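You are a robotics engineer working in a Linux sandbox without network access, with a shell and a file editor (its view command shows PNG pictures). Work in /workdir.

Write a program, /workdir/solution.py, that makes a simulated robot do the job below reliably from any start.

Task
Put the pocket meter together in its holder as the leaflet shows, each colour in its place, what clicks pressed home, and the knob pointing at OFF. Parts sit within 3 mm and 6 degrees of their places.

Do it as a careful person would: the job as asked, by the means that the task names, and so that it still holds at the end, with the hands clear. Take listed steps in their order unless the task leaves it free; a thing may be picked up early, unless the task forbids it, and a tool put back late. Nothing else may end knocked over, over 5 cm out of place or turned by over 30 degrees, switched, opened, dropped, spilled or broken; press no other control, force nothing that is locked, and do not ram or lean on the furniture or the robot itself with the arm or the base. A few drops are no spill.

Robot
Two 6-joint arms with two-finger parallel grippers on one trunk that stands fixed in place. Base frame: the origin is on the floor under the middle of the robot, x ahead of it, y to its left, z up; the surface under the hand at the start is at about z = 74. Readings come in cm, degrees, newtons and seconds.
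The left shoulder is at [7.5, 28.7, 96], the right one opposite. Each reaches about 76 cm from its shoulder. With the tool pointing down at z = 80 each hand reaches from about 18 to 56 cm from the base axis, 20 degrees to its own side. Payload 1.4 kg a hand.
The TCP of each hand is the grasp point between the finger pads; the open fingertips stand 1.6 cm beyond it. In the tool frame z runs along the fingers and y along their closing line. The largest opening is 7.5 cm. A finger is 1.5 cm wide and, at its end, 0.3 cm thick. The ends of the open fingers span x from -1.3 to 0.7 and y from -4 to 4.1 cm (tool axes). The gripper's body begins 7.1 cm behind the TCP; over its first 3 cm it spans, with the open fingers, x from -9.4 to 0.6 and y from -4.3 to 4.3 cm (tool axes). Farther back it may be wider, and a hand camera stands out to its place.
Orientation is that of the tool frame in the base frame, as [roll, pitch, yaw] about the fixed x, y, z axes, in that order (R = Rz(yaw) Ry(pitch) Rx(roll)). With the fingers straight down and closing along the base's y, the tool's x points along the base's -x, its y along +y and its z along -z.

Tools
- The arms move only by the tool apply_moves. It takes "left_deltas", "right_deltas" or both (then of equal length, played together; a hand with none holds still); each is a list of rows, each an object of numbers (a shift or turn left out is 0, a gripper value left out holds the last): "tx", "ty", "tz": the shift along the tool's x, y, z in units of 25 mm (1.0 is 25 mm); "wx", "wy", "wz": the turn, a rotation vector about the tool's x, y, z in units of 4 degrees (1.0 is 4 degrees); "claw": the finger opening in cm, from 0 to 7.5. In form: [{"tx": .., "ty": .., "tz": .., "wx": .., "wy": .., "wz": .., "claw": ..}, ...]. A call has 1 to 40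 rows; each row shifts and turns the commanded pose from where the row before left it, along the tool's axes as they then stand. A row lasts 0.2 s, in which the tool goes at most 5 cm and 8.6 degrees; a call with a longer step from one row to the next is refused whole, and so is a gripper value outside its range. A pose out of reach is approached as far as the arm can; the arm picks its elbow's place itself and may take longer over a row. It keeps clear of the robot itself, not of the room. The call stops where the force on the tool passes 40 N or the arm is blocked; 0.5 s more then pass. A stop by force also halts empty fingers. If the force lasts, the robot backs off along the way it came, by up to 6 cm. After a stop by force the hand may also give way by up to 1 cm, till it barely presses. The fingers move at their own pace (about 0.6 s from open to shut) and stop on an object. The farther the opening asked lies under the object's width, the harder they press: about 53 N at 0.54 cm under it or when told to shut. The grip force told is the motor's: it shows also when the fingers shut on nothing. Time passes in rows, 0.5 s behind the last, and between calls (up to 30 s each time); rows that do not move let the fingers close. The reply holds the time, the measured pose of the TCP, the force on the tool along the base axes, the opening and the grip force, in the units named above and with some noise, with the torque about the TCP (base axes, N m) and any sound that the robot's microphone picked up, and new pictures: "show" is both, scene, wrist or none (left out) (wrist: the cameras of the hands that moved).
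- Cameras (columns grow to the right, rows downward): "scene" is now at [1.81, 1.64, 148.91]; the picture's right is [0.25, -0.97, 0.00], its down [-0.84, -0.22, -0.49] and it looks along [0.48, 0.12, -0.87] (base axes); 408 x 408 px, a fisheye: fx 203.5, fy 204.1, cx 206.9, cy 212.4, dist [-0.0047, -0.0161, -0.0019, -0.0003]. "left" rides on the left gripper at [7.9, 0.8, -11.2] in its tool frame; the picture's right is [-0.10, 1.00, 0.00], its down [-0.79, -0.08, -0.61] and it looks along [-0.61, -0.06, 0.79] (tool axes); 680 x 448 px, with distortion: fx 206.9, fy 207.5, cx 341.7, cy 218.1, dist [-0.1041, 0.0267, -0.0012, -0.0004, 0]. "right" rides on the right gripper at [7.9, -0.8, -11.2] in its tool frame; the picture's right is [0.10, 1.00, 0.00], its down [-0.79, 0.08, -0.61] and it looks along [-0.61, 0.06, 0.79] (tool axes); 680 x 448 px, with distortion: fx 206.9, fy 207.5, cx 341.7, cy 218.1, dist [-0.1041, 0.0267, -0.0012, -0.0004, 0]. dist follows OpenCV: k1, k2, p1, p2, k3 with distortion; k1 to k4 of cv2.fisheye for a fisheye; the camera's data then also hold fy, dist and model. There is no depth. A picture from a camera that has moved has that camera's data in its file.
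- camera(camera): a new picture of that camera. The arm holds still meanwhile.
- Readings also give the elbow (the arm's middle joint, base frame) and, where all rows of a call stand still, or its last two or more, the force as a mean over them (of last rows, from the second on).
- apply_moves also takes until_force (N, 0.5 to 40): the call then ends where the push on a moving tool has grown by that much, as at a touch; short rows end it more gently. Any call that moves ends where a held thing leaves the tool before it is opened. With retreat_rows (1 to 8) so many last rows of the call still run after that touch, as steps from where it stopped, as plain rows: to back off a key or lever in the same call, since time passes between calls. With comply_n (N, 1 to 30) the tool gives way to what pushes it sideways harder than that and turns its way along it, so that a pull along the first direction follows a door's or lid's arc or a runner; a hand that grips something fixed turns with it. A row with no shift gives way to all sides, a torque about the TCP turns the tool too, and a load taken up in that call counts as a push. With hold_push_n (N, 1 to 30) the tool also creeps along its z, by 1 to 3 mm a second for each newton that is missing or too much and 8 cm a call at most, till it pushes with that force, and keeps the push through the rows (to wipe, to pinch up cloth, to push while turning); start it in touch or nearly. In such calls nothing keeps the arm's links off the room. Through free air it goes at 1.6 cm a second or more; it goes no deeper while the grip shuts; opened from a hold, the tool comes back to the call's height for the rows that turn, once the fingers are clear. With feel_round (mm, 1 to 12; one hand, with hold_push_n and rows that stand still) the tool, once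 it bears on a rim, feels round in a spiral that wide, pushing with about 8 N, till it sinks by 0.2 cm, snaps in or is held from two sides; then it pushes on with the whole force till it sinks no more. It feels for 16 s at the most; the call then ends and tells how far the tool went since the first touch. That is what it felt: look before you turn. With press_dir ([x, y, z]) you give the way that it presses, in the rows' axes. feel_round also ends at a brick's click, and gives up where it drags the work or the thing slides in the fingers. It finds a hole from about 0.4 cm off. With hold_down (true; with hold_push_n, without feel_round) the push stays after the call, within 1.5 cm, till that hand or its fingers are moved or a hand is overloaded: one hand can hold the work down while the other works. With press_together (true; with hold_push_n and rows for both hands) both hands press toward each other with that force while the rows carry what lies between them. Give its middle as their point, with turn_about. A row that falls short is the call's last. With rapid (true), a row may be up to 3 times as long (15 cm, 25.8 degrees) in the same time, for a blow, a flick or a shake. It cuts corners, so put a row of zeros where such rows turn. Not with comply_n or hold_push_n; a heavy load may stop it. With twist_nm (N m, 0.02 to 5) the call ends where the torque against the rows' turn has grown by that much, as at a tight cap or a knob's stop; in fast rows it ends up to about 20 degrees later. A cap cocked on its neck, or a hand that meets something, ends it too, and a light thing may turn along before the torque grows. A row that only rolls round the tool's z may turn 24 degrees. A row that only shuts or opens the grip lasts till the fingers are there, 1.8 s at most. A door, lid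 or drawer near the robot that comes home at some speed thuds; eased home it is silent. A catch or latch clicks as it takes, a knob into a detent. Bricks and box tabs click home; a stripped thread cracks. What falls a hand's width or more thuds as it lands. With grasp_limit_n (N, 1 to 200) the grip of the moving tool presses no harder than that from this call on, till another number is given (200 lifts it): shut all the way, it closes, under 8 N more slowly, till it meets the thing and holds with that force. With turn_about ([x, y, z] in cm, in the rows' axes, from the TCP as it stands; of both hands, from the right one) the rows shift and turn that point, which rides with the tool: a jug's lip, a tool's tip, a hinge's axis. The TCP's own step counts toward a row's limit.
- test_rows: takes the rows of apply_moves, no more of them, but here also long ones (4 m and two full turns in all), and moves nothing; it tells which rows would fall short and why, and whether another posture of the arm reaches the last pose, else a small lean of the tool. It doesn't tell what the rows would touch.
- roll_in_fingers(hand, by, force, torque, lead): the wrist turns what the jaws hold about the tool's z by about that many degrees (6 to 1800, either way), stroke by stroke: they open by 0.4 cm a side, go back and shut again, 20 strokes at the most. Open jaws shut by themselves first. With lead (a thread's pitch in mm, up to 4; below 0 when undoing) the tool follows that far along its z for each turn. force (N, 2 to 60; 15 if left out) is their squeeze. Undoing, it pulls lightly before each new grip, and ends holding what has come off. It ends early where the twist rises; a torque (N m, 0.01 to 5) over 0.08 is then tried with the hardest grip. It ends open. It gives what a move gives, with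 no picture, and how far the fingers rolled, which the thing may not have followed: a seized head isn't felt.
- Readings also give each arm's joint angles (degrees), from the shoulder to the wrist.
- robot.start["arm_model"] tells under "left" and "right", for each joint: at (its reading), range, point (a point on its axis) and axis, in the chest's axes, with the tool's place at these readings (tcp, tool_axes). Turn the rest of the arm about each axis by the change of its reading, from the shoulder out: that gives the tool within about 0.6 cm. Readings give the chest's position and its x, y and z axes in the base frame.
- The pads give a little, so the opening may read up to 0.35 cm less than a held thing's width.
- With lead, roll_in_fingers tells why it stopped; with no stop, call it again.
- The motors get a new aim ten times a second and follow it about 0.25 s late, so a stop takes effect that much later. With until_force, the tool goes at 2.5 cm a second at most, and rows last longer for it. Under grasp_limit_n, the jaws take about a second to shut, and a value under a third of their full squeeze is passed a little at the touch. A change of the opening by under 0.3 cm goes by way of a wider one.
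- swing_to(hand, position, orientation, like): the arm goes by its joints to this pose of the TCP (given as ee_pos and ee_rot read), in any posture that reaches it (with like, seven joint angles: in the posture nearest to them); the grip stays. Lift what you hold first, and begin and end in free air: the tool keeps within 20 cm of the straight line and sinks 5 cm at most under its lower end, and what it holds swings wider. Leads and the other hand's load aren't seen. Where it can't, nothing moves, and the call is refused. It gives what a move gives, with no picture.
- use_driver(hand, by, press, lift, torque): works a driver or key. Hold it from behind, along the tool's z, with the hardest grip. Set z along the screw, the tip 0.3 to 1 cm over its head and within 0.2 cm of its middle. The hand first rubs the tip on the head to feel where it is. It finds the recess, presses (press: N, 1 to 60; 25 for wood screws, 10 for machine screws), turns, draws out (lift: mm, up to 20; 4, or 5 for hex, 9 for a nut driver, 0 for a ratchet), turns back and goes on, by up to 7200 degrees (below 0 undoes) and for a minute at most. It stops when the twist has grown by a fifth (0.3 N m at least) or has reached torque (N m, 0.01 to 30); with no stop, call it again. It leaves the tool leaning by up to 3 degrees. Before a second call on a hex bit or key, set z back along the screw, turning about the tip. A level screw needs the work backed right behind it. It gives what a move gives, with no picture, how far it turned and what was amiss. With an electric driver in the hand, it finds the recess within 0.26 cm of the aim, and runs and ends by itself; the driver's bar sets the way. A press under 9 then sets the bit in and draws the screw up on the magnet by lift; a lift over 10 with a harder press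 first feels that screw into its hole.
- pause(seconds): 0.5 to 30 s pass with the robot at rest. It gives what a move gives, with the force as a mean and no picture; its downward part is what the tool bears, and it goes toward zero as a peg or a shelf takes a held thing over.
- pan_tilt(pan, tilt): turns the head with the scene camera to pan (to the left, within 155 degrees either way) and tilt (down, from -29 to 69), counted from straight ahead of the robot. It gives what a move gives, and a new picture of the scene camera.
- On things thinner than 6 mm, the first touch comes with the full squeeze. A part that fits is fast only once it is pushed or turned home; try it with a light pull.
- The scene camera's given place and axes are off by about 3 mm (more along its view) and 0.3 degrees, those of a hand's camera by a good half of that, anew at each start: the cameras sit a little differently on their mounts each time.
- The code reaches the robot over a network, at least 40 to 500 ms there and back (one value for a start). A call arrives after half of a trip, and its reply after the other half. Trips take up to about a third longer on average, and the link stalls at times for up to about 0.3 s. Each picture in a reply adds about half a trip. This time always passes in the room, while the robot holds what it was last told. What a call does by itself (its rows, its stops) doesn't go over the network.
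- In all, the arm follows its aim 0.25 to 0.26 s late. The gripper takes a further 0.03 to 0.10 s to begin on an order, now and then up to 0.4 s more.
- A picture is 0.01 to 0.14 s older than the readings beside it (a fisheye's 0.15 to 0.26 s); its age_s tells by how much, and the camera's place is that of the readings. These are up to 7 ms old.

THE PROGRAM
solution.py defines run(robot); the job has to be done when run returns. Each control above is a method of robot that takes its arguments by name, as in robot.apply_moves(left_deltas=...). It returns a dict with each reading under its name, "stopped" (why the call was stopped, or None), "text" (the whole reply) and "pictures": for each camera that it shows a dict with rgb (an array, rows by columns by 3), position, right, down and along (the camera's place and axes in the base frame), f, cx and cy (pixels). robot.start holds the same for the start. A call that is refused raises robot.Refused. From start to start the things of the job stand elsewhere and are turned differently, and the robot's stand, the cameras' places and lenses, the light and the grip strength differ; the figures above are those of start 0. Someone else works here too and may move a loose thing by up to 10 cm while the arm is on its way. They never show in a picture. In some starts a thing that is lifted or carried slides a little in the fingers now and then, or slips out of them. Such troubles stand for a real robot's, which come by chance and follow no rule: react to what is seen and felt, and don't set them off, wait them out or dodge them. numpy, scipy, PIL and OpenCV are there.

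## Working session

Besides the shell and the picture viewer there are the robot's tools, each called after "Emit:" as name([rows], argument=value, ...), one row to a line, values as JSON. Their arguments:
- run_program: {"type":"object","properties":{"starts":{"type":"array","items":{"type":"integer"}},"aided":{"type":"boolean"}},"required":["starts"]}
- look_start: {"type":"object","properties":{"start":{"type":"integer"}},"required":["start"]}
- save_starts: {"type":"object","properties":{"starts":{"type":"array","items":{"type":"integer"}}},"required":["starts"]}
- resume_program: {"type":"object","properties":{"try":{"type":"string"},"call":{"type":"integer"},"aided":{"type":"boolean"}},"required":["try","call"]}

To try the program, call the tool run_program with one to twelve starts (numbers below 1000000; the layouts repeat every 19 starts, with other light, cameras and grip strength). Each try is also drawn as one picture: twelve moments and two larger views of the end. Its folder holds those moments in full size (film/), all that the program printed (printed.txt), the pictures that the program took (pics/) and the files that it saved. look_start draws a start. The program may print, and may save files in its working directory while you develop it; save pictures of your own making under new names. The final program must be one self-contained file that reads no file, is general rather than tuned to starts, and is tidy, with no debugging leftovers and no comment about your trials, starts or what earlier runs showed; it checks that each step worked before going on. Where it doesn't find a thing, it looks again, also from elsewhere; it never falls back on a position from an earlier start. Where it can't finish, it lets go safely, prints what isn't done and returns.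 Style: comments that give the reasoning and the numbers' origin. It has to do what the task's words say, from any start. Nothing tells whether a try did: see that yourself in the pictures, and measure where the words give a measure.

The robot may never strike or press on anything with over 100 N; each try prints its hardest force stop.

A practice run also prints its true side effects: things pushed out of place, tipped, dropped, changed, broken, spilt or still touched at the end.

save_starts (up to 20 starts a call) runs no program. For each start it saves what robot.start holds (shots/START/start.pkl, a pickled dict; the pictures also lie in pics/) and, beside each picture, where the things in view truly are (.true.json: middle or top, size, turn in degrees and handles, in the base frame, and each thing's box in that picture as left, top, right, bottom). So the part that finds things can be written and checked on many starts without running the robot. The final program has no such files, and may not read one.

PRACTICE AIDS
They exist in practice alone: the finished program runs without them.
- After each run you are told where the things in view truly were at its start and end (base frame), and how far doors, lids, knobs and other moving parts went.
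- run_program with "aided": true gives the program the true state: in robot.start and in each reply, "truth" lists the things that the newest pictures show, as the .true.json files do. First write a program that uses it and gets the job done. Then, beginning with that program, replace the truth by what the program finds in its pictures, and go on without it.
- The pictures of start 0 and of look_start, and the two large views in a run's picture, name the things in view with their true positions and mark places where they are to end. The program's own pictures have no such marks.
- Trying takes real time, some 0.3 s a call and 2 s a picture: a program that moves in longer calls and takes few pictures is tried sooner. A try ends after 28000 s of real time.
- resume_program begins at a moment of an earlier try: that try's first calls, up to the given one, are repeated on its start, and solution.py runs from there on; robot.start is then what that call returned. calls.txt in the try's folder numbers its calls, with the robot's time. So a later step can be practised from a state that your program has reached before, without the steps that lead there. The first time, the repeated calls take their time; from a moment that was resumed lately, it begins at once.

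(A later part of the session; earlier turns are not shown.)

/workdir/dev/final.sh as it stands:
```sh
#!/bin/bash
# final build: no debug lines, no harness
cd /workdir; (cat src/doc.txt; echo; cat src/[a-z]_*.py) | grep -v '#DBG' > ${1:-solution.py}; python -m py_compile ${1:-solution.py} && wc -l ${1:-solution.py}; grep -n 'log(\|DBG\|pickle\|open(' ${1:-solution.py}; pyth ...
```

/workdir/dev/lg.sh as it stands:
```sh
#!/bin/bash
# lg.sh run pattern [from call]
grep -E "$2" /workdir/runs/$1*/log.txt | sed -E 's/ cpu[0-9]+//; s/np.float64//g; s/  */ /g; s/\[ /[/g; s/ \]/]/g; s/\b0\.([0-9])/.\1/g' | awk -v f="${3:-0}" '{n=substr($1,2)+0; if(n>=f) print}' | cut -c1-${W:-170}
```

```bash
cd /workdir && export OMP_NUM_THREADS=1 OPENBLAS_NUM_THREADS=1 && cp -r src old/src047; python dev/odd.py 047 | cut -c1-200; grep -c LANDED runs/047*/log.txt | grep -v ':0'; W=210 dev/lg.sh 047_start371 'PLAN|shut|find|toppled|tipped|review|down|INTERR' 300
```

```text
== 357
   white fuse@70 l24 SLID88:.46>.56[-.05 0. -.1 -.08 -.11 -.2] in(1.7) p7(-0.1) h1.0 p12(-2.8) p17(-3.9) p22(-6.2)
   white fuse@100 l30 p7(-2.3) p12(-3.4) p17(-4.7) p22(-8.3)
   red collar@326 l16 in(-1.5) p7(-2.2) h-0.9 p12(-2.8)
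   red collar@350 l8 p7(-1.6)*
== 368
   battery@16 r16 SLID31:.28>.54[-.07 -0. .28 .27 -3.4 .95] in(3.6) p7(1.3) h3.5 p12(-3.9)*
   board@46 l16 in(3.9) in(-0.1) h0.7
   white button@121 r36 find126:white button merit .22 score .02 37 [48.06 -17.29 74.79] in(-2.2)*
   black button@141 l30 SLID153:.28>.57[-.05 0. -.08 .03 .14 -.05] in(-1.9)*
   red collar@279 r16 SLID294:.11>.54[.05 .01 .16 .01 1.06 .01] in(-2.8)*
== 369
   white button@111 l30 find116:white button merit .2 score .4 52 [44.46 -11.8 74.79] SLID123:.49>.81[-.05 -.01 -.08 .01 -.06 .13] in(-1.4)*
== 370
   orange fuse@85 l30 in(0.5) p7(-1.6) SLID101:.38>.5[-.01 .01 -.01 .65 .17 1.06] h1.7 p12(-5.2)*
== 371
   white fuse@88 r30 in(1.2) p7(-1.7) SLID108:.24>.46[-.12 -.01 -.2 .94 .05 1.66] h1.2 p12(-3.0) p17(-4.2) p22(-7.2)
   white fuse@117 l8 p7(-2.4) p12(-3.3) p17(-4.0) p22(-5.5)
   white button@160 r36 find163:knob merit .45 score .41 152 [44.2 -9.43 74.89] find165:white button nothing in(-2.0)*
   black button@181 r30 find186:black collar merit .56 score .35 85 [46.19 -9.07 74.79] in(-2.2)*
   front shell@287 l16 in(0.2) p7(-1.4)* find314:knob merit .65 score .34 139 [44.95 -9.45 74.78] find316:knob merit .65 score .33 143 [44.93 -9.41 74.78] find318:knob merit .57 score .54 136 [44.34 -
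   knob@318 r16> find323:knob merit .48 score .36 177 [44.23 -9.39 74.98] in(4.7) find336:knob merit .61 score .45 164 [53.45 -19.43 75.6] find338:knob merit .57 score .52 123 [52.82 -19.69 75.36]
== 373
   battery@12 r8> find17:battery merit .71 score .84 247 [43.68 -3.34 74.79]
   white fuse@83 l8 in(1.8) p7(0.9) h2.0 p12(0.1) p17(-2.6) p22(-3.3)
   white fuse@112 l16 p7(0.1) p12(-0.4) p17(-1.0) p8(-0.2) p17(-3.3)*
   white button@150 r24 find155:white button nothing in(-2.6)*
== 374
   battery@12 r41 
   battery@18 r36 SLID41:.36>.52[.01 -0. .19 .43 .28 .66] in(4.0) p7(1.5) SLID51:.39>.58[-.07 -0. -.1 -.1 -.46 -.09] h5.4 p12(0.8) p17(-5.6)*
   board@57 l16 in(2.0) h2.9 in(1.8) h2.9 in(-0.6) h0.5
   white button@156 l24 SLID168:.26>.64[-.06 -0. -.13 -.05 -.12 .02] in(-1.2)*
   display@248 l16 find252:display merit .54 score .87 208 [32.67 5.32 74.02]
   display@252 l16 in(2.4) h3.5 in(-0.6) h0.1
   black collar@329 r24 SLID344:.43>.93[.05 .01 .12 -.03 0. -.18] in(-2.3)*
   red collar@354 r16 in(-2.1) p7(-3.3) h-1.0 p12(-4.2) heard386:pop
   red collar@388 l8 p7(-1.6)*
== 375
   battery@12 r16 in(3.8) p7(1.2) h-0.2 p12(-3.0) p17(-4.5) p3(-1.4) p17(-5.1) p3(-2.8) p17(-5.7) p22(-9.9)
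   battery@48 l8 p7(-1.4) p12(-2.2) p17(-4.8) p3(-2.1) p17(-5.3) p3(-3.6) p17(-5.5) p22(-8.4)
   orange fuse@135 r8> SLID147:.58>.75[-.02 -.01 -.15 .1 -.11 1.5] in(1.7)
   white button@176 l16 SLID189:.4>.51[-.02 0. -.07 0. .03 -.09] in(-1.3)*
== 376
   knob@219 l8 find224:knob merit .71 score .78 186 [40.19 1.93 74.95]
== 377
   knob@219 l8 find222:black collar nothing in(3.6) in(1.3) p7(0.8) h-1.4 p12(-5.2) <RESTORE front shell [-0. .25 .18 9.22 .4 -.27]>
   front shell@264 l8 find269:knob nothing find273:knob merit .19 score .29 203 [39.61 8.3 78.37] p7(3.1) p12(2.8) p17(2.4) p22(1.6) <NOT SEATED front shell>
   front shell@281 l8 find286:knob nothing find291:knob merit .2 score .14 123 [39.34 8.71 78.43] find296:knob merit .19 score .13 112 [38.75 8.24 78.37] find298:knob merit .19 score .29 17 [40.36 7.5
   front shell@311 l8 find319:knob merit .19 score .15 164 [38.6 7.93 78.34] p7(-0.4) p12(-0.8) p17(-1.1) p22(-1.8)
   knob@327 l8 p7(-0.9) p12(-1.4)
== 378
   white fuse@76 l30 SLID91:.35>.55[-.08 0. -.14 -.26 -3.21 -.44] in(1.2) p7(-0.8) h2.0 p12(-3.8)*
   orange fuse@103 l30 SLID121:.4>.5[-.07 0. -.11 -.59 -.38 -.98] in(2.0) p7(-2.2)*
   black button@146 l30 
== 379
   orange fuse@84 l8 in(1.4) p7(-1.2) h-0.7 p12(-4.0) p17(-5.0) p22(-5.9)
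   orange fuse@120 l30 p7(-2.7) p12(-4.1) p17(-5.1) p22(-8.0)
   white button@139 l16 find142:white button merit .45 score .84 70 [33.44 -10.3 74.79]
   white button@142 l16 SLID160:.43>.57[-.02 -.01 -.07 -.04 .01 -.05] in(-1.8)*
[314 674s] toppled knob .34 [(.34, 21), (.4, 27), (.32, 20), (.33, 33), (.4, 33), (.34, 28), (.33, 36), (.35, 21), (.41, 30), (.41, 25)]
[314 674s] tipped knob .34 .38 28.27 [18.24 21.61 0.] [44.89 -9.37 75.87]
[314 674s] find knob merit .65 score .34 139 [44.95 -9.45 74.78] 96.6 .0 [[.65, .34], [.64, .34], [.63, .33], [.62, .31], [.61, .25]]
[316 679s] toppled knob .36 [(.32, 23), (.29, 24), (.33, 26), (.45, 32), (.39, 21), (.36, 28), (.35, 33), (.31, 31), (.42, 22), (.34, 29)]
[316 679s] tipped knob .36 .43 29.71 [8.32 28.52 -0.] [44.88 -9.38 75.83]
[316 679s] find knob merit .65 score .33 143 [44.93 -9.41 74.78] 105.68 .0 [[.66, .33], [.65, .37], [.64, .34], [.64, .34], [.63, .31]]
[318 684s] toppled knob .39 [(.48, 23), (.51, 34), (.31, 27), (.49, 35), (.42, 24), (.51, 34), (.51, 40), (.6, 42), (.52, 33), (.47, 26)]
[318 684s] tipped knob .6 .54 30.96 [14.56 27.32 0.] [44.83 -9.41 75.82]
[318 684s] find knob merit .57 score .54 136 [44.34 -9.15 74.88] -65.16 30.96 [[.57, .35], [.57, .38], [.57, .39], [.56, .33], [.56, .32]]
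[318 684s] PLAN knob False ('right', (1.1), 'yaw', 25, 17, 'lean', 16, 1.0, (0, 0, 0), array([53. , -19.6, 74.9]))
[321 693s] toppled knob .39 [(.31, 32), (.36, 20), (.37, 17), (.4, 27), (.31, 33), (.3, 26), (.34, 29), (.29, 34), (.39, 24), (.28, 18)]
[321 693s] tipped knob .39 .4 31.27 [13.14 28.38 -0.] [44.96 -9.37 75.82]
[321 693s] review knob .41 .4 [.06 .01 -0. 2.67 .77 8.52]
[323 698s] toppled knob .35 [(.36, 43), (.4, 39), (.38, 31), (.41, 38), (.39, 38), (.32, 33), (.31, 33), (.39, 27), (.27, 32), (.24, 18)]
[323 698s] tipped knob .35 .38 31.15 [14.65 27.48 0.] [44.85 -9.4 75.83]
[323 698s] review knob .31 .38 [-.03 0. .01 6.67 -2.13 13.55]
[323 698s] toppled knob .23 [(.38, 32), (.36, 41), (.37, 39), (.31, 35), (.4, 38), (.27, 30), (.31, 41), (.21, 22), (.37, 27), (.37, 30)]
[323 698s] tipped knob .4 .36 34.44 [1.54 34.41 0.] [44.84 -9.42 75.88]
[323 698s] find knob merit .48 score .36 177 [44.23 -9.39 74.98] 107.94 34.44 [[.48, .23], [.47, .22], [.44, .13], [.42, .16], [.41, .2]]
[324 707s] down [.01 -.2 -.06 -.34 .02 -.08]
[326 711s] shut 2.82 2.8 21.4
[336 730s] toppled knob .23 [(.38, 28), (.41, 19), (.43, 16), (.32, 24), (.49, 37), (.44, 17), (.29, 31), (.44, 33), (.39, 16), (.3, 22)]
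[336 730s] tipped knob .49 .25 30.62 [-16.54 25.77 -0.] [53.38 -19.64 76.51]
[336 730s] review knob .25 .46 [-.12 .26 .41 6.65 36.37 12.2]
[336 730s] toppled knob .3 [(.45, 23), (.35, 34), (.41, 22), (.41, 16), (.41, 17), (.37, 21), (.35, 24), (.34, 25), (.37, 20), (.34, 30)]
[336 730s] tipped knob .45 .32 67.33 [20.14 64.24 0.] [54.21 -19.53 76.27]
[336 730s] find knob merit .61 score .45 164 [53.45 -19.43 75.6] -52.18 22.85 [[.61, .31], [.6, .31], [.59, .31], [.55, .3], [.52, .29]]
[338 739s] toppled knob .34 [(.45, 33), (.46, 27), (.51, 31), (.55, 39), (.49, 21), (.5, 41), (.44, 26), (.51, 30), (.4, 23), (.45, 25)]
[338 739s] tipped knob .55 .38 26.75 [12.89 -23.44 -0.] [53.17 -19.61 76.5]
[338 739s] find knob merit .57 score .52 123 [52.82 -19.69 75.36] -59.85 38.62 [[.58, .36], [.57, .39], [.57, .38], [.57, .34], [.56, .36]]
```

```bash
cd /workdir && bash dev/final.sh && grep -c DBG solution.py; wc -l solution.py; diff solution.py old/final045.py | head -40; ls runs 2>/dev/null | tail -5; ls
```

```text
1972 solution.py
1972 solution.py
1743,1747c1743
<                 ready = arm.place(arm.joints(mouth @ inv(arm.grip)) - GAP * ONLY_LIFT)
<                 arm.through([ready], 2.0)
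<                 short = gap(arm.place(), ready)[2]
<                 if short > 0.9:     # more than friction makes: the load has strayed and landed on a neighbour
<                     arm.through([raised(arm.place(), 0.6), raised(ready, short + 0.4)], 1.0)
---
>                 arm.through([arm.place(arm.joints(mouth @ inv(arm.grip)) - GAP * ONLY_LIFT)], 2.0)
047_start375
047_start376
047_start377
047_start378
047_start379
__pycache__
dev
old
pics
runs
shots
solution.py
src
start0
```

```bash
cd /workdir && cat src/f_bench.py
```

```text
# ---------------------------------------------------------------- what lies where

LYING = (0.3, 0.3, 0.02, 0.3, 0.3, 10)                  # doubt about a new pose on a known support
LEANING = (0.3, 0.3, 0.1, 2.5, 2.5, 10)                 # on an uneven one
TIPPED = (0.3, 0.3, 0.15, 8, 8, 10)                     # with only a guess at the way it leans
PERCHED = (0.3, 0.3, 0.5, 6, 6, 10)                     # and on anything at all
CREEP = np.diag(np.square((0.01, 0.01, 0.001, 0.01, 0.01, 0.1)))       # added between two pictures
# Outside its ring the knob may tip any way from its stem onto its skirt, which is by 30 degrees.
# The battery may fall on its narrow side, and the display lean on the ring by some 15 degrees.
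# For each: the score under which to try that, how far round to look, the turns, and the doubt about them.
TOPPLED = {'knob': (0.65, 0.8, [flat(0, 0, 0, way) @ pose(turn=(0, 30, 0)) @ flat(0, 0, 0, yaw)
                                for way in range(0, 360, 30) for yaw in range(0, 360, 15)], TIPPED),
           'battery': (0.65, 0.8, [flat(0, 0, 0, yaw) @ pose(turn=(0, roll, 0))
                                   for yaw in range(0, 360, 15) for roll in (0, 90)], LYING),
           'display': (0.76, 2.7, [flat(0, 0, 0, way) @ pose(turn=(0, 15, 0)) @ flat(0, 0, 0, yaw)
                                   for way in range(0, 360, 45) for yaw in range(0, 180, 15)], TIPPED)}


class Failure(Exception):
    """A step can't be done."""


def upright_turns(name):
    period = 15 if name in ROUND else 180 if name in TWO_WAY else 360
    return [flat(0, 0, 0, yaw) for yaw in range(0, period, 15)]


def heights(bodies, points, sense=1):
    """The top of the bodies over points, or (sense -1) their underside; infinite beside them."""
    eye = np.r_[points.mean(0)[:2], TABLE + sense * 3000]
    rays = np.c_[points[:, :2], np.full(len(points), TABLE)] - eye
    rays /= np.linalg.norm(rays, axis=1)[:, None]
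    return eye[2] + rays[:, 2] * cast(bodies, eye, rays)[0]


def underside(shape, T):
    steps = np.arange(-shape.radius, shape.radius, max(0.15, shape.radius / 25))
    points = apply(T, shape.middle) + np.stack(np.meshgrid(steps, steps, [0]), -1).reshape(-1, 3)
    points[:, 2] = heights([(shape, T)], points, -1)
    return points[np.isfinite(points[:, 2])]


def lift_to_rest(shape, T, bodies):
    """By how much a shape must rise to rest on the bodies; it takes the lowest place within 2 mm."""
    steps = np.linspace(-0.2, 0.2, 5)
    points = underside(shape, T)[:, None] + [(x, y, 0) for x in steps for y in steps]
    tops = heights(bodies, points.reshape(-1, 3)).clip(TABLE).reshape(len(points), -1)
    return (tops - points[..., 2]).max(0).min()


def tip_to_rest(shape, T, bodies):
    """A pose tipped as weight tips the shape on the bodies: till it lies on that facet of their
    convex hull which is under its middle."""
    points, middle = underside(shape, T), apply(T, shape.middle)
    points[:, 2] = heights(bodies, points).clip(TABLE) - points[:, 2]
    facets = ConvexHull(np.vstack([points, np.r_[middle[:2], points[:, 2].min() - 1]])).equations
    facets = facets[facets[:, 2] > 0.5]
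    normal = facets[np.argmax((facets[:, :2] @ middle[:2] + facets[:, 3]) / facets[:, 2]), :3]
    return pose(middle, np.degrees(np.cross(normal, DOWN))) @ pose(-middle) @ T


class Bench:
    """The things on the table. Its frame is the base frame as the scene camera places the holder."""

    def __init__(self):
        self.things = {'table': Thing('table', flat(40, 0, TABLE))}

    def __getitem__(self, name):
        return self.things[name]

    def but(self, *names):
        return [thing for name, thing in self.things.items() if name not in names and not thing.missed]

    def find_furniture(self, view, name, centre, reach):
        """Holder, parts boards and leaflet stand on the table and roughly face the robot."""
        shape, others = SHAPES[name], self.but(name)
        turns = [flat(0, 0, 0, yaw) for yaw in range(-30, 31, 6)]
        for merit, T in hunt(view, bodies_of(others), shape, turns, np.r_[centre[:2], TABLE + shape.middle[2]], reach)[:1]:
            thing = Thing(name, T, (1, 1, 1e-3, 1e-3, 1e-3, 5))
            adjust(view, [thing], others, rounds=((4, 3), (2, 2)))
            log('furniture', name, merit, thing.score, thing.T[:3, 3], yaw_of(thing.T))  #DBG
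            if thing.score > 0.4:
                # The scene camera is good to some 3 mm and a degree between neighbouring things.
                thing.spread = np.diag(np.square((0.3, 0.3, 1e-3, 1e-3, 1e-3, 1.5)))
                self.things[name] = thing

    def furnish(self, view):
        """Enters the furniture that a picture of the scene camera shows; tells whether that is all."""
        view.balance(bodies_of(self.but()), np.array([40, 20, TABLE]))
        if 'holder' not in self.things:
            self.find_furniture(view, 'holder', np.array([45, 8]), 22)
        if 'holder' in self.things:
            holder = self['holder']
            holder.spread, self['table'].T = 1e-6 * np.eye(6), holder.T
            # The parts boards lie to the holder's right and left, and the leaflet stands behind it.
            for name, side, reach in (('mat', (-3, -17, 0), 12), ('tray', (-3, 17, 0), 12), ('leaflet', (29, 4, 0), 20)):
                if name not in self.things:
                    self.find_furniture(view, name, apply(holder.T, side), reach)
        return all(name in self.things for name in FURNITURE + ('leaflet',))

    def trust(self, name):
        return self[name].trust if name in self.things and not self[name].missed else 0.0

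    def seated(self, name):
        return name in self.things and self[name].seated

    def clearance(self, points):
        """How far some points keep from the table's level and from all things, at least."""
        return min(points[:, 2].min() - TABLE,
                   *[(apply(inv(thing.T), points) @ thing.shape.hull[:, :3].T + thing.shape.hull[:, 3]).max(1).min()
                     for thing in self.things.values()])

    def loose(self):
        return [thing for thing in self.but() if thing.name in ON_MAT + ON_TRAY and not thing.seated]

    def set_down(self, view, name, T, tipping=False):
        """Moves a pose along the line of sight until the part rests on what stands fast."""
        shape = SHAPES[name]
        fast = bodies_of(self.but(name, *[thing.name for thing in self.loose()]))
        T = tip_to_rest(shape, T, fast) if tipping else T
        for _ in range(3):
            sight = apply(T, shape.middle) - view.T[:3, 3]
            T = pose(sight * lift_to_rest(shape, T, fast) / sight[2]) @ T
        return T

    def recall(self, view, name):
        """Whether a part that was given up for lost shows at its last place after all."""
        if name not in self.things:
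            return False
        thing = Thing(name, self[name].T, (0.2, 0.2, 0.05, 1, 1, 5))
        adjust(view, [thing], self.but(name), rounds=((5, 3), (2, 2)))
        log('recall', name, thing.score, thing.points, gap(thing.T, self[name].T))  #DBG
        if thing.proof() > 0.6:
            thing.trust, self.things[name] = 1.0, thing
        return thing.proof() > 0.6

    def find(self, view, name, centre, reach):
        """Searches a picture for a part within reach of a point on the table, and enters it."""
        shape, others = SHAPES[name], self.but(name)
        loose = bodies_of([thing for thing in self.loose() if thing.name != name])
        home = self['tray' if name in ON_TRAY else 'mat']
        found = []
        for merit, T in hunt(view, bodies_of(others), shape, upright_turns(name), np.r_[centre[:2], home.T[2, 3] + 0.8 + shape.middle[2]], reach):
            # Off its own parts board a find has to be twice as clear.
            at_home = (np.abs(apply(inv(home.T), T[:3, 3])) < home.shape.size / 2)[:2].all()
            found.append((merit if at_home else merit / 2, T))
        tried = []
        for merit, T in sorted(found, key=lambda entry: -entry[0])[:20]:
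            if len(tried) == 5 or merit < 0.55 * max([m for m, _ in tried], default=0):
                break
            T = self.set_down(view, name, T)
            sight = apply(T, shape.middle) - view.T[:3, 3]
            if cast(loose, view.T[:3, 3], sight[None] / norm(sight))[2][0] < 0 \
                    and all(norm(gap(T, t.T)[:2]) > 0.6 or abs(gap(T, t.T)[5]) > 25 for _, t in tried):
                tried.append((merit, Thing(name, T, LYING)))
                # Half a step between two turns puts the ends of a long part some 10 px off.
                adjust(view, [tried[-1][1]], others, rounds=((12, 8),) * (name in ON_TRAY) + ((4, 3), (2, 2)))
        if not tried:
            log('find', name, 'nothing')  #DBG
            return False
        merit, best = max(tried, key=lambda entry: entry[1].proof() + entry[0])
        # Only now that its turn is known does a fuse drop into the slots of its cradles.
        best = Thing(name, self.set_down(view, name, best.T), LYING)
        adjust(view, [best], others, rounds=((3, 2),))
        best = self.settle(view, best)
        log('find', name, 'merit', merit, 'score', best.score, best.points, best.T[:3, 3], yaw_of(best.T), tilt_of(best.T), np.round([(m, t.score) for m, t in tried], 2).tolist())  #DBG
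        best.trust = best.proof() + merit
        if best.proof() < 0.5 or best.trust < max(0.8, self.trust(name)):
            return False
        self.things[name] = best
        return True

    def settle(self, view, best):
        """Tries whether a part leans on something, or lies the other way round."""
        name, others, thing = best.name, self.but(best.name), best
        if name in TOPPLED and best.points > 60 and best.score < TOPPLED[name][0]:
            best = thing = self.toppled(view, best)
        if name not in FUSES and best.points > 60 and (best.score < 0.7 or tilt_of(best.T) > 3):
            for reaches in ((6, 4), (4, 3), (3, 2)):
                thing = Thing(name, self.set_down(view, name, thing.T, tipping=True), LEANING)
                adjust(view, [thing], others, rounds=(reaches,))
            log('  tipped', name, best.score, thing.score, tilt_of(thing.T), rotvec(thing.T @ flat(0, 0, 0, -yaw_of(thing.T))), apply(thing.T, thing.shape.middle))  #DBG
            if thing.score > best.score + (0.1 if tilt_of(best.T) < 3 else -0.1):
                best = thing
        if name in ON_TRAY and best.points > 150:       # these are big enough to show their height and tilt unaided
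            for thing in dict.fromkeys((best, thing)):
                for _ in range(2):
                    thing = Thing(name, thing.T, PERCHED)
                    adjust(view, [thing], others, rounds=((6, 4), (3, 2)))
                log('  perched', name, best.score, thing.score, tilt_of(thing.T), apply(thing.T, thing.shape.middle))  #DBG
                if thing.score > best.score + 0.08 * (tilt_of(best.T) < 3) and tilt_of(thing.T) > 2:
                    best = thing
        if name not in ROUND + TWO_WAY:
            flipped = best.T @ flat(*2 * best.shape.middle[:2], 0, 180)
            around = apply(best.T, best.shape.points)
            if misfit(view, bodies_of(others) + [(best.shape, flipped)], around) < misfit(view, bodies_of(others + [best]), around):
                best = Thing(name, flipped, LYING if tilt_of(flipped) < 3 else LEANING)
                adjust(view, [best], others, rounds=((4, 3), (2, 2)))
        return best

    def toppled(self, view, best):
        """Tries the other ways in which a part can come to rest."""
        name, others, tried = best.name, self.but(best.name), []
        _, reach, turns, sigma = TOPPLED[name]
        for _, T in hunt(view, bodies_of(others), best.shape, turns, apply(best.T, best.shape.middle), reach):
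            if len(tried) < 10 and all(norm(gap(T, thing.T)[3:]) > 20 for thing in tried):
                tried.append(Thing(name, self.set_down(view, name, T), sigma))
                adjust(view, tried[-1:], others, rounds=((6, 4), (4, 3), (2, 2)))
        log('  toppled', name, best.score, [(round(t.score, 2), round(tilt_of(t.T))) for t in tried])  #DBG
        return max([thing for thing in tried if thing.score > best.score + 0.1], key=lambda thing: thing.score, default=best)

    def align(self, view):
        """Coarse: moves the view so that the furniture appears where it stands."""
        best, start = (-1, view.T), view.T
        for name in sorted(FURNITURE, key=lambda name: norm(self[name].T[:3, 3] - start[:3, 3]))[:2]:
            view.T, thing = start, self[name]
            for _, T in hunt(view, bodies_of([self['table']]), thing.shape, [flat(0, 0, 0, yaw_of(thing.T) + a) for a in range(-12, 13, 4)],
                             apply(thing.T, thing.shape.middle), 7)[:1]:
                view.T = thing.T @ inv(T) @ start
                copies = [Thing(name, self[name].T, (0.2, 0.2, 1e-3, 1e-3, 1e-3, 1)) for name in FURNITURE]
                adjust(view, copies, self.but(*FURNITURE), (view.T, np.diag(np.square((2, 2, 2, 4, 4, 4)))), ((12, 8), (5, 3)))
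                best = max(best, (mean_score(copies), view.T), key=lambda entry: entry[0])
        view.T = best[1]

    def look(self, arm, push=0):
        """Takes a picture with a hand's camera and corrects the arm and the things in view. A push
        bends the arm by about 0.25 mm a newton, which it must not learn."""
        view = arm.picture()
        view.T, spread = camera = raised(view.T, 0.025 * push), view.spread + bool(push) * np.diag(np.square(2 * REST))
        view.balance(bodies_of(self.but()), apply(arm.place(), (0, 0, 4)) * (1, 1, 0) + (0, 0, TABLE))
        near = [thing for thing in self.but('table', 'leaflet')
                if norm(thing.T[:3, 3] - view.T[:3, 3]) < 24 + 2 * thing.shape.radius]
        # How far the picture may lie from what is expected, in pixels at 20 cm.
        doubt = view.focal[0] * np.sqrt(np.trace(spread[:3, :3]) / 400 + np.radians(1) ** 2 * np.trace(spread[3:, 3:]))
        fits = []
        for coarse in (doubt > 10, doubt <= 10):
            view.T, copies = camera[0], [copy.copy(thing) for thing in near]
            for thing in copies:
                thing.spread = thing.spread + CREEP * (thing.name != 'holder')
            if coarse:
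                self.align(view)
            adjust(view, copies, self.but(*[thing.name for thing in near]), camera,
                   ((9, 6), (4, 3), (2, 2)) if doubt > 3 else ((5, 3), (2, 2)))
            fits.append((mean_score([thing for thing in copies if thing.name in FURNITURE or thing.seated]), view.T, view.spread, copies))
            log('look', arm.side, 'doubt', doubt, 'score', fits[-1][0], 'off', gap(view.T @ inv(arm.mount), camera[0] @ inv(arm.mount)), {t.name: (round(t.score, 2), t.points) for t in copies if t.score < 0.55 and t.points > 9})  #DBG
            if fits[-1][0] > 0.62:      # a right fit shows three quarters of the edges or so
                break
        score, view.T, view.spread, copies = max(fits, key=lambda fit: fit[0])
        if score < 0.4:
            return None
        self.things.update({thing.name: thing for thing in copies})
        if not push:
            arm.learn(view)
        for thing in copies:
            if thing.name in ('mat', 'tray') and thing.points > 80 and thing.score < 0.55:
                self.review_support(view, thing)
        self.review(view, [thing for thing in copies if thing.name not in FURNITURE], arm.place()[:3, 3])
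        if self.trust('battery') and not self.seated('battery') and self['battery'].score > 0.6:
            self.read_label(view, self['battery'])
        return view

    def read_label(self, view, battery):
        """Only its label tells the battery's top from its back, and it clicks home with the label up.
        Over the print, green's share of red varies by 0.4 or more; over the back by under 0.2."""
        eye, middle = view.T[:3, 3], battery.shape.middle
        sight = apply(inv(battery.T), eye) - middle
        points = apply(battery.T, [(x, y, 2 * middle[2] * (sight[2] > 0))
                                   for x in np.linspace(-0.9, 0.9, 12) for y in np.linspace(-0.7, 2.0, 16)])
        pixels = view.project(points)
        depth = cast(bodies_of(self.but('battery')) + view.riding(), eye, view.rays(pixels))[0]
        shown = view.shows(pixels) & (depth > np.linalg.norm(points - eye, axis=1))
        if shown.mean() > 0.7 and 1.8 * view.focal[0] * abs(sight[2]) / norm(sight) ** 2 > 6:      # pixels across the print
            red, green, _ = view.sample(view.rgb, pixels[None])[0, shown].T
            if (np.ptp(np.percentile(green / (red + 1), (10, 90))) > 0.3) != (sight[2] > 0):
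                log('LABEL flips', tilt_of(battery.T))  #DBG
                battery.T = battery.T @ pose(middle, (0, 180, 0)) @ pose(-middle)

    def review_support(self, view, old):
        """A parts board's edge is easily taken for a neighbour's that runs along a centimetre away."""
        fits = [Thing(old.name, old.T @ pose((x, y, 0)), (0.4, 0.4, 1e-3, 1e-3, 1e-3, 2))
                for x, y in ((0, 0), (0.8, 0), (-0.8, 0), (0, 0.8), (0, -0.8))]
        for thing in fits:
            adjust(view, [thing], self.but(old.name), rounds=((6, 4), (2, 2)))
        best = max(fits, key=lambda thing: thing.score)
        log('support', old.name, old.score, old.points, best.score, best.points, gap(best.T, old.T)[[0, 1, 5]], 'MOVED' * (best.score > max(0.6, old.score + 0.15)))  #DBG
        if best.score > max(0.6, old.score + 0.15):
            old.T, old.spread = best.T, best.spread + 100 * CREEP

    def review(self, view, things, tcp):
        """Looks for parts that are not where they were: first nudged, then moved by up to 11 cm.
        Under the fingers' shade white looks like grey, so there a part stays unless it shows elsewhere."""
        for old in things:
            if old.score > 0.5 or old.points < max(25, 15 * old.shape.radius):       # a sliver tells nothing
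                continue
            if old.seated:
                thing = Thing(old.name, old.T, (0.1, 0.1, 0.2, 2, 2, 2))
                adjust(view, [thing], self.but(old.name), rounds=((9, 6),) * (old.name == 'board') + ((5, 3), (2, 2)))
                log('review seated', old.name, old.score, thing.score, gap(thing.T, old.T))  #DBG
                # With its many edges the board can't match by chance, and in the hand's shade it shows under half of them.
                if thing.score > max(0.35 if old.name == 'board' else 0.5, old.score + 0.15):
                    old.T, old.spread = thing.T, thing.spread
                continue
            thing = Thing(old.name, old.T, LYING if tilt_of(old.T) < 3 else LEANING)
            adjust(view, [thing], self.but(old.name), rounds=((7, 4), (3, 2)))
            thing = self.settle(view, thing)
            log('review', old.name, old.score, thing.score, gap(thing.T, old.T))  #DBG
            if thing.score > max(0.55, old.score + 0.1):
                thing.trust, self.things[old.name] = old.trust, thing
            elif old.score < 0.33:
                old.missed = True
                self.find(view, old.name, old.T[:3, 3], 11)
                old.missed = norm(apply(old.T, old.shape.middle) - tcp) > 4

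    def fit_near_hand(self, view, name, T, sigma):
        """Measures a part that may lie in the hand's shadow, which takes about half of the light."""
        fits = [Thing(name, T, sigma), Thing(name, T, sigma)]
        for thing, view.shade in zip(fits, (lambda points: 0.45, None)):
            adjust(view, [thing], self.but(name), rounds=((5, 3), (2, 2)))
        return fits[0] if fits[0].score > fits[1].score + 0.1 else fits[1]

    def fit_load(self, view, arm, sigma):
        """Measures the held part against the camera, with a doubt `sigma` along level axes: x along
        the pads, y across them and z upright. Gives it as a thing in the tool's frame."""
        tool, riders = view.T @ inv(arm.mount), view.riders
        thing = Thing(arm.held.name, tool @ arm.grip)
        level = np.c_[np.cross(tool[:3, 1], DOWN), tool[:3, 1], DOWN]
        axes = block_diag(level, level)
        thing.spread = axes @ np.diag(np.square(sigma)) @ axes.T
        view.riders = riders[:3]
        # The fingers leave a quarter to a half of the light between them; 3 cm away all is back.
        darkest = min(0.2 + 0.07 * arm.width, 0.45)
        view.shade = lambda points: np.interp(apply(inv(tool), points)[:, 0], (0, 1, 3), (darkest, 0.58, 1))
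        adjust(view, [thing], self.but(), rounds=((6, 4), (3, 2), (2,)) if max(sigma) > 3 else ((3, 2), (2,)))
        view.riders, view.shade, thing.T = riders, None, inv(tool) @ thing.T
        return thing


def mean_score(things):
    return sum(thing.score * thing.points for thing in things) / max(sum(thing.points for thing in things), 30)
```

```bash
cd /workdir && cat src/g_plan.py
```

```text
# ---------------------------------------------------------------- where each part belongs, and how it is held

NO_CATCH, LIGHT, STIFF = 0, 12, 22      # N; light catches take at 3 to 7, stiff ones at up to 17


class Part:
    """base, seat: the thing that it goes on, and where on that
    entry: how far above its seat it first meets something that it must fit
    point, depth: its spot between the pads, and how far the fingertips reach below that
    widths: its width for each yaw of the hand that has faces to grip
    catch: how hard it may be pressed to make it click
    shifts: how far along its faces the fingers may be set to seat it
    snag: up to what height it may hang inside its seat, on a rib, a spring or an end stop"""

    def __init__(self, base, seat, entry, point, depth, widths, catch, shifts=(0,), snag=0.0):
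        self.base, self.seat, self.entry, self.catch = base, pose(seat), entry, catch
        self.point, self.depth, self.widths, self.shifts = point, depth, widths, [(x, 0, 0) for x in shifts]
        # It is on the rim if it stays higher than `mouth` under a push, or than `brim` under a touch.
        self.mouth = snag or entry * (0.4 if catch else 0.8)
        self.brim = self.mouth + 0.15 * bool(snag)

    def tool(self, yaw, lean, shift):
        """The tool's pose in the part's frame. The more it leans, the nearer the part lies to the
        fingertips' lower corner, so that the pads still cover it."""
        x = 0.008 * lean
        drop = (0.6 - abs(x)) * abs(np.sin(np.radians(lean)))
        z = FINGER[0, 0] - (self.depth - drop) / np.cos(np.radians(lean))
        return flat(*self.point, yaw) @ hand(shift, 0, lean) @ pose((-x, 0, -z))


def both_ways(wide, long):
    return {0: wide, 90: long, 180: wide, 270: long}


def all_round(diameter):
    return dict.fromkeys(range(0, 360, 15), diameter)


# In the leaflet's order, with its colours and sides.
PARTS = {
    'battery': Part('holder', (-3.0, 0, 0.81), 2.25, (0, 0, 1.25), 0.55, both_ways(4.9, 2.62), STIFF, snag=1.8),
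    'board': Part('holder', (0, 0, 2.62), 0.45, (0.6, 0, 0.7), 0.4, all_round(0.68), NO_CATCH),
    'white fuse': Part('board', (-3.39, 1.3, 0.56), 0.45, (0, 0, 0.31), 0.27, both_ways(0.6, 3.2), STIFF, (0, -0.07, -0.14), snag=0.52),
    'orange fuse': Part('board', (-3.39, -1.3, 0.56), 0.45, (0, 0, 0.31), 0.27, both_ways(0.6, 3.2), STIFF, (0, -0.07, -0.14), snag=0.52),
    'white button': Part('board', (6.6, 1.3, 1.0), 0.56, (0, 0, 0.85), 0.45, all_round(1.08), LIGHT),
    'black button': Part('board', (6.6, -1.3, 1.0), 0.56, (0, 0, 0.85), 0.45, all_round(1.08), LIGHT),
    'rotor': Part('board', (0.6, 0, 0.18), 0.95, (0, 0, 0.97), 0.42, all_round(1.55), NO_CATCH),
    'display': Part('board', (4.2, 0, 0.16), 0.35, (0, 0, 0.95), 0.35, both_ways(4.4, 2.4), NO_CATCH),
    'front shell': Part('holder', (0, 0, 2.8), 0.85, (0, 0, 1.2), 0.6, {0: 6.0, 180: 6.0}, STIFF),
    'knob': Part('front shell', (0.58, 0, 1.15), 0.65, (0, 0, 1.7), 0.42, both_ways(0.9, 2.8), LIGHT),
    'black collar': Part('front shell', (-6.6, 1.3, 1.8), 0.62, (0, 0, 0.65), 0.35, all_round(1.56), LIGHT),
    'red collar': Part('front shell', (-6.6, -1.3, 1.8), 0.62, (0, 0, 0.65), 0.35, all_round(1.56), LIGHT),
}
# Places that the parts boards keep for a part: board, spot, entry, and the steps in which it may be turned there.
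BERTHS = {'knob': ('mat', (*RING, 0.88), 0.68, 15), 'board': ('tray', (0, -4.5, 1.8), 0, 180),
          'front shell': ('tray', (0, 4.2, 0.8), 0, 180)}
LEANS = (-24, -18, -12, -6, 0, 8, 16, 24, 30, 36, 41)
TRAVEL = TABLE + 7.5        # the finished meter, the tallest thing in the way, stands 6.1 high
RELAY_COST = 12             # what setting a part down on the way counts for, against cramped grips
MARGINS, MARGIN_COSTS = (0, 0.08, 0.16, 0.24, 0.32), (np.inf, 20, 8, 3, 1, 0)
# The fingers look 1.2 cm wide at their rounded ends, but touch things as if they were 1.4.
FINGER_POINTS = np.array([(x, y, z) for a, b, count in ((0, 1, 14), (1, 2, 8))
                          for z, x0, x1, y0, y1 in np.linspace(FINGER[a], FINGER[b], count)
                          for x in np.linspace(x0 - 0.08, x1 + 0.1, 9) for y in (y0, y1)])
# Edges of the gripper's body, the camera and the wrist.
HAND_POINTS = np.array([(x, s * y, z) for s in np.linspace(-1, 1, 5) for x, y, z in
                        ((-9.4, 5.0, -6.5), (0.9, 5.0, -6.5), (-9.4, 6.5, -12), (10.5, 3.0, -9.5), (-9.4, 4.5, -22))])


def symmetries(name):
    return range(0, 360, 15 if name in ROUND else 180 if name in TWO_WAY else 360)


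def seat_of(bench, name):
    """Where a part belongs, turned as nearly as it may be to how it lies now."""
    seat = bench[PARTS[name].base].T @ PARTS[name].seat
    turn = yaw_of(inv(seat) @ bench[name].T)
    return seat @ flat(0, 0, 0, turn - wrap(turn, symmetries(name).step))


def apart(thing, seat):
    """How far a thing's farthest point lies beside or above its seat; below it, the fault is the picture's."""
    off = apply(thing.T, thing.shape.points) - apply(seat, thing.shape.points)
    return np.linalg.norm(np.maximum(off, (-np.inf, -np.inf, 0)), axis=1).max()


def unseated(bench, name):
    """Whether a part has left its seat; on the rim, one of its edges lies over 4 mm too high."""
    return name in PARTS and apart(bench[name], seat_of(bench, name)) > 0.35


def entered(bench, name):
    """Whether a part that clicks lies past the rim of its seat, so that it only wants pressing."""
    off = gap(inv(seat_of(bench, name)) @ bench[name].T, np.eye(4))
    # A fuse stays in a clip by the length of its cap; once out of it, it slopes by 18 degrees.
    along, slant = (0.55, 13) if name in FUSES else (0.35, 20)
    return PARTS[name].catch > 0 and norm(off[:2] / (along, 0.35)) < 1 and off[2] < PARTS[name].brim and norm(off[3:]) < slant


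def aloft(T, bodies):
    """The tool's pose raised so that hand and load clear all on the table."""
    return raised(T, max(0, TRAVEL - min(apply(T @ own, shape.points)[:, 2].min() for shape, own in bodies)))


def relief(bodies, xs, ys):
    """Heights above the table over a grid."""
    points = np.stack(np.meshgrid(xs, ys, [0], indexing='ij'), -1).reshape(-1, 3)
    return np.maximum(heights(bodies, points) - TABLE, -9).reshape(len(xs), len(ys))


def round_patch(radius):
    return cv2.getStructuringElement(cv2.MORPH_ELLIPSE, (2 * round(radius) + 1,) * 2)


class Site:
    """A pose of a part, and what it costs to have a hand on it there. The surroundings are kept
    as heights along the part's own upright, since that is the way the fingers come and go."""
    CELL, HALF = 0.08, 80

    def __init__(self, bench, name, T, entry=0.0, seat=False):
        self.name, self.part, self.T, self.entry, self.seat = name, PARTS[name], T, entry, seat
        self.bench, self.strains, self.squeezes, self.shunned = bench, {}, {}, []
        level = flat(0, 0, TABLE) @ inv(T)
        steps = self.CELL * np.arange(-self.HALF, self.HALF + 1)
        top = relief([(thing.shape, level @ thing.T) for thing in bench.things.values() if thing.name != name], steps, steps)
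        # The fingertips may touch what the part lies on; from all else they keep a margin.
        self.reliefs = [cv2.dilate(np.where(top > 0.1, top + min(margin, 0.1), top - 0.1), round_patch(margin / self.CELL))
                        for margin in MARGINS]

    def cost(self, arm, grip, *widths):
        """For a grip (yaw, lean, shift), with the fingers at each of some openings."""
        if (arm, grip) not in self.strains:
            self.strains[arm, grip] = self.strain(arm, self.part.tool(*grip)) + 8 * self.shunned.count(grip[:2])
        if np.isinf(self.strains[arm, grip]):
            return np.inf
        for width in widths:
            if (grip, width) not in self.squeezes:
                self.squeezes[grip, width] = self.squeeze(self.part.tool(*grip), width)
        return self.strains[arm, grip] + max(self.squeezes[grip, width] for width in widths)

    def squeeze(self, H, width):
        points = apply(H, np.vstack([(FINGER_POINTS + (0, width / 2, 0)) * (1, side, 1) for side in SIDES]))
        i, j = (points[:, :2] / self.CELL + self.HALF).round().astype(int).clip(0, 2 * self.HALF).T
        return MARGIN_COSTS[sum((points[:, 2] > top[i, j]).all() for top in self.reliefs)]

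    def strain(self, arm, H):
        """An arm likes room to its joints' limits, a bent elbow and a straight wrist. For a hard
        press its command goes some 2 cm down and back, and there it needs room as well."""
        T = self.T @ H
        room = arm.room(T)
        if room < 3:
            return np.inf
        room = min(room, arm.room(aloft(T, [(SHAPES[self.name], inv(H))])) + 2)
        if room < 3 or self.bench.clearance(apply(T, HAND_POINTS)) < 1.0:
            return np.inf
        q = arm.joints(T)
        hemmed = self.seat and self.part.catch == STIFF and arm.room(pose((-2, 0, -2)) @ T) < 0
        return (8 * hemmed + (max(0, 14 - room) / 4) ** 2 + (max(0, 65 - q[2]) / 15) ** 2
                + (q[5] / 70) ** 2 + ((q[4] - 90) / 25) ** 2)


class Plan:
    """The cheapest way for one arm to take a part at one site and to put it down at another,
    where it lies turned against them by `turns`. On the way the hand's lean changes by `tip`.
    makeshift: the fingers may take it off its middle, and by its upper edge alone
    H: the tool's pose in the part's frame; origin, goal: the part's poses before and after
    final: the goal is the part's seat; entered: it is in there already and only wants pressing"""
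    final = entered = False
    setbacks = 0

    def __init__(self, arms, source, target, turns=(0, 0), tip=0, yaws=None, makeshift=False):
        part, self.cost, self.source, self.target, self.origin = source.part, np.inf, source, target, source.T
        along, up = (4.0, 0.9) if source.name == 'front shell' else (0.25 * min(part.widths.values()), 0.8 * part.depth)
        shifts = list(itertools.product((0, -along, along), [0], (0, up))) if makeshift else part.shifts
        for arm, lean, shift in itertools.product(arms, LEANS, shifts):
            # At about 12 degrees of lean the wrist stands right over the fingertips.
            own = ((lean - 12) / 12) ** 2 + 3 * norm(shift)
            for yaw in yaws or part.widths:
                grip, width = ((yaw + turns[0]) % 360, lean, shift), part.widths[yaw]
                taking, spare = min((price + source.cost(arm, grip, width, width + spare), spare)
                                    for spare, price in ((1.0, 0), (0.7, 1), (0.4, 4)))
                if own + taking >= self.cost:
                    continue
                putting, spin = min((target.cost(arm, ((yaw + turns[1] + spin) % 360, lean + tip, shift), width + 0.2), spin)
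                                    for spin in symmetries(source.name))
                if own + taking + putting < self.cost:
                    self.cost, self.arm, self.H = own + taking + putting, arm, part.tool(yaw, lean, shift)
                    self.grip, self.spin = grip, flat(0, 0, 0, turns[1] + spin)
                    self.goal, self.width, self.opening = target.T @ self.spin, width, width + spare
                    self.info = (arm.side, round(self.cost, 1), 'yaw', round(yaw_of(source.T) + yaw) % 360, round(yaw_of(self.goal) + yaw) % 360, 'lean', lean, spare, shift, self.goal[:3, 3].round(1))  #DBG

    def set_aside(self, bench):
        """Makes its goal another level spot that suits the grip as it has come to be, or else the part's old place."""
        choices = [(50, self.source, inv(self.source.T) @ self.origin)]
        for extra, site, turn in resting_places(bench, self.source.name):
            spin = flat(0, 0, 0, turn)
            H = spin @ inv(self.arm.grip)
            if norm(gap(site.T, self.target.T)[:2]) > 3:
                choices.append((extra + site.strain(self.arm, H) + site.squeeze(H, self.width + 0.5), site, spin))
        _, self.target, self.spin = min(choices, key=lambda choice: choice[0])
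        self.final = self.entered = False
        self.goal, self.setbacks = self.target.T @ self.spin, 0


def resting_places(bench, name, count=5):
    """Free level spots on the table or the parts boards, first those that both arms reach best,
    as (extra cost, site, turn). Outside its ring the knob balances on its stem."""
    cell = 0.25
    xs, ys = np.arange(24, 58, cell), np.arange(-22, 26, cell)
    top = relief(bodies_of([thing for thing in bench.things.values() if thing.name != name]), xs, ys)
    patch = round_patch((np.hypot(*SHAPES[name].size[:2]) / 2 + 0.7) / cell)
    free = (cv2.dilate(top, patch) - cv2.erode(top, patch, borderValue=-9) < 0.05) & (top > -0.1) & (top < 0.9)
    spots = []
    for i, j in sorted(np.argwhere(free), key=lambda ij: np.hypot(xs[ij[0]] - 39, 0.7 * ys[ij[1]])):
        if len(spots) < count and all(np.hypot(xs[i] - x, ys[j] - y) > 5 for x, y, _ in spots):
            spots.append((xs[i], ys[j], TABLE + top[i, j]))
    places = [(10 * (name == 'knob'), Site(bench, name, pose(spot)), 15) for spot in spots]
    if name in BERTHS:
        support, spot, entry, step = BERTHS[name]
        berth = bench[support].T @ pose(spot)
        others = bodies_of([thing for thing in bench.loose() if thing.name != name])
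        if heights(others, underside(SHAPES[name], berth)).max() < TABLE:
            places.append((0, Site(bench, name, berth, entry), step))
    return [(extra, site, turn) for extra, site, step in places for turn in range(0, 360, step)]


def righting_plan(bench, arms, shunned):
    """A battery on its side or back is taken by its ends and set down on an edge, from where it tips
    on to its next face. It has to be rolled past its balance: by 33 degrees from a side, 57 from its back."""
    lying, shape = bench['battery'].T, SHAPES['battery']
    level = flat(*apply(lying, shape.middle), np.degrees(np.arctan2(-lying[0, 1], lying[1, 1]))) @ pose(-shape.middle)
    source = Site(bench, 'battery', level, 0.7)
    source.shunned = shunned
    wanted = [48 * np.sign(lying[2, 0])] if tilt_of(lying) < 135 else [66, -66]
    # Where no arm can roll it, it is first carried as it lies to the middle of their reach.
    for rolls, count in ((wanted, 12), ([0], 3)):
        plan, roll = min(((Plan(arms, source, place, (0, turn), sense * roll, [yaw]), roll)
                          for _, place, turn in resting_places(bench, 'battery', count)
                          for roll in rolls for yaw, sense in ((0, -1), (180, 1))), key=lambda entry: entry[0].cost)
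        if np.isfinite(plan.cost):
            rolled = plan.goal @ pose(turn=(0, roll, 0)) @ inv(level) @ lying
            plan.origin, plan.H = lying, inv(lying) @ level @ plan.H
            plan.goal = raised(rolled, plan.goal[2, 3] - apply(rolled, shape.points)[:, 2].min())
            return plan
    raise Failure('no arm can turn it over')


def make_plan(bench, arms, name, shunned=()):
    """Straight to the seat if that comes easy; else to a place where the part can be taken anew.
    shunned: the (yaw, lean) of grips that have failed on it."""
    if name == 'battery' and tilt_of(bench[name].T) > 60:
        return righting_plan(bench, arms, shunned)
    part = PARTS[name]
    source = Site(bench, name, bench[name].T, 0.7, entered(bench, name))
    source.shunned = shunned
    seat = Site(bench, name, bench[part.base].T @ part.seat, part.entry, True)
    best = Plan(arms, source, source if source.seat else seat)
    # The tilt of a small part that leans is known too roughly for a seat, so it is better laid flat first.
    best.final, best.entered, least = True, source.seat, best.cost + 30 * (tilt_of(source.T) > 5 and name in ON_MAT)
    for makeshift, bearable in ((False, RELAY_COST + 2), (True, 45)):
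        for extra, place, turn in resting_places(bench, name) if least > bearable and not best.entered else ():
            if turn < symmetries(name).step:
                first = Plan(arms, source, place, (0, turn), makeshift=makeshift)
                if first.cost + extra + RELAY_COST < least:
                    total = first.cost + extra + RELAY_COST + Plan(arms, place, seat, (turn, 0)).cost
                    if total < least:
                        best, least = first, total
    best.total = least  #DBG
    if np.isinf(least):
        raise Failure('no arm can take it from where it lies')
    return best
```

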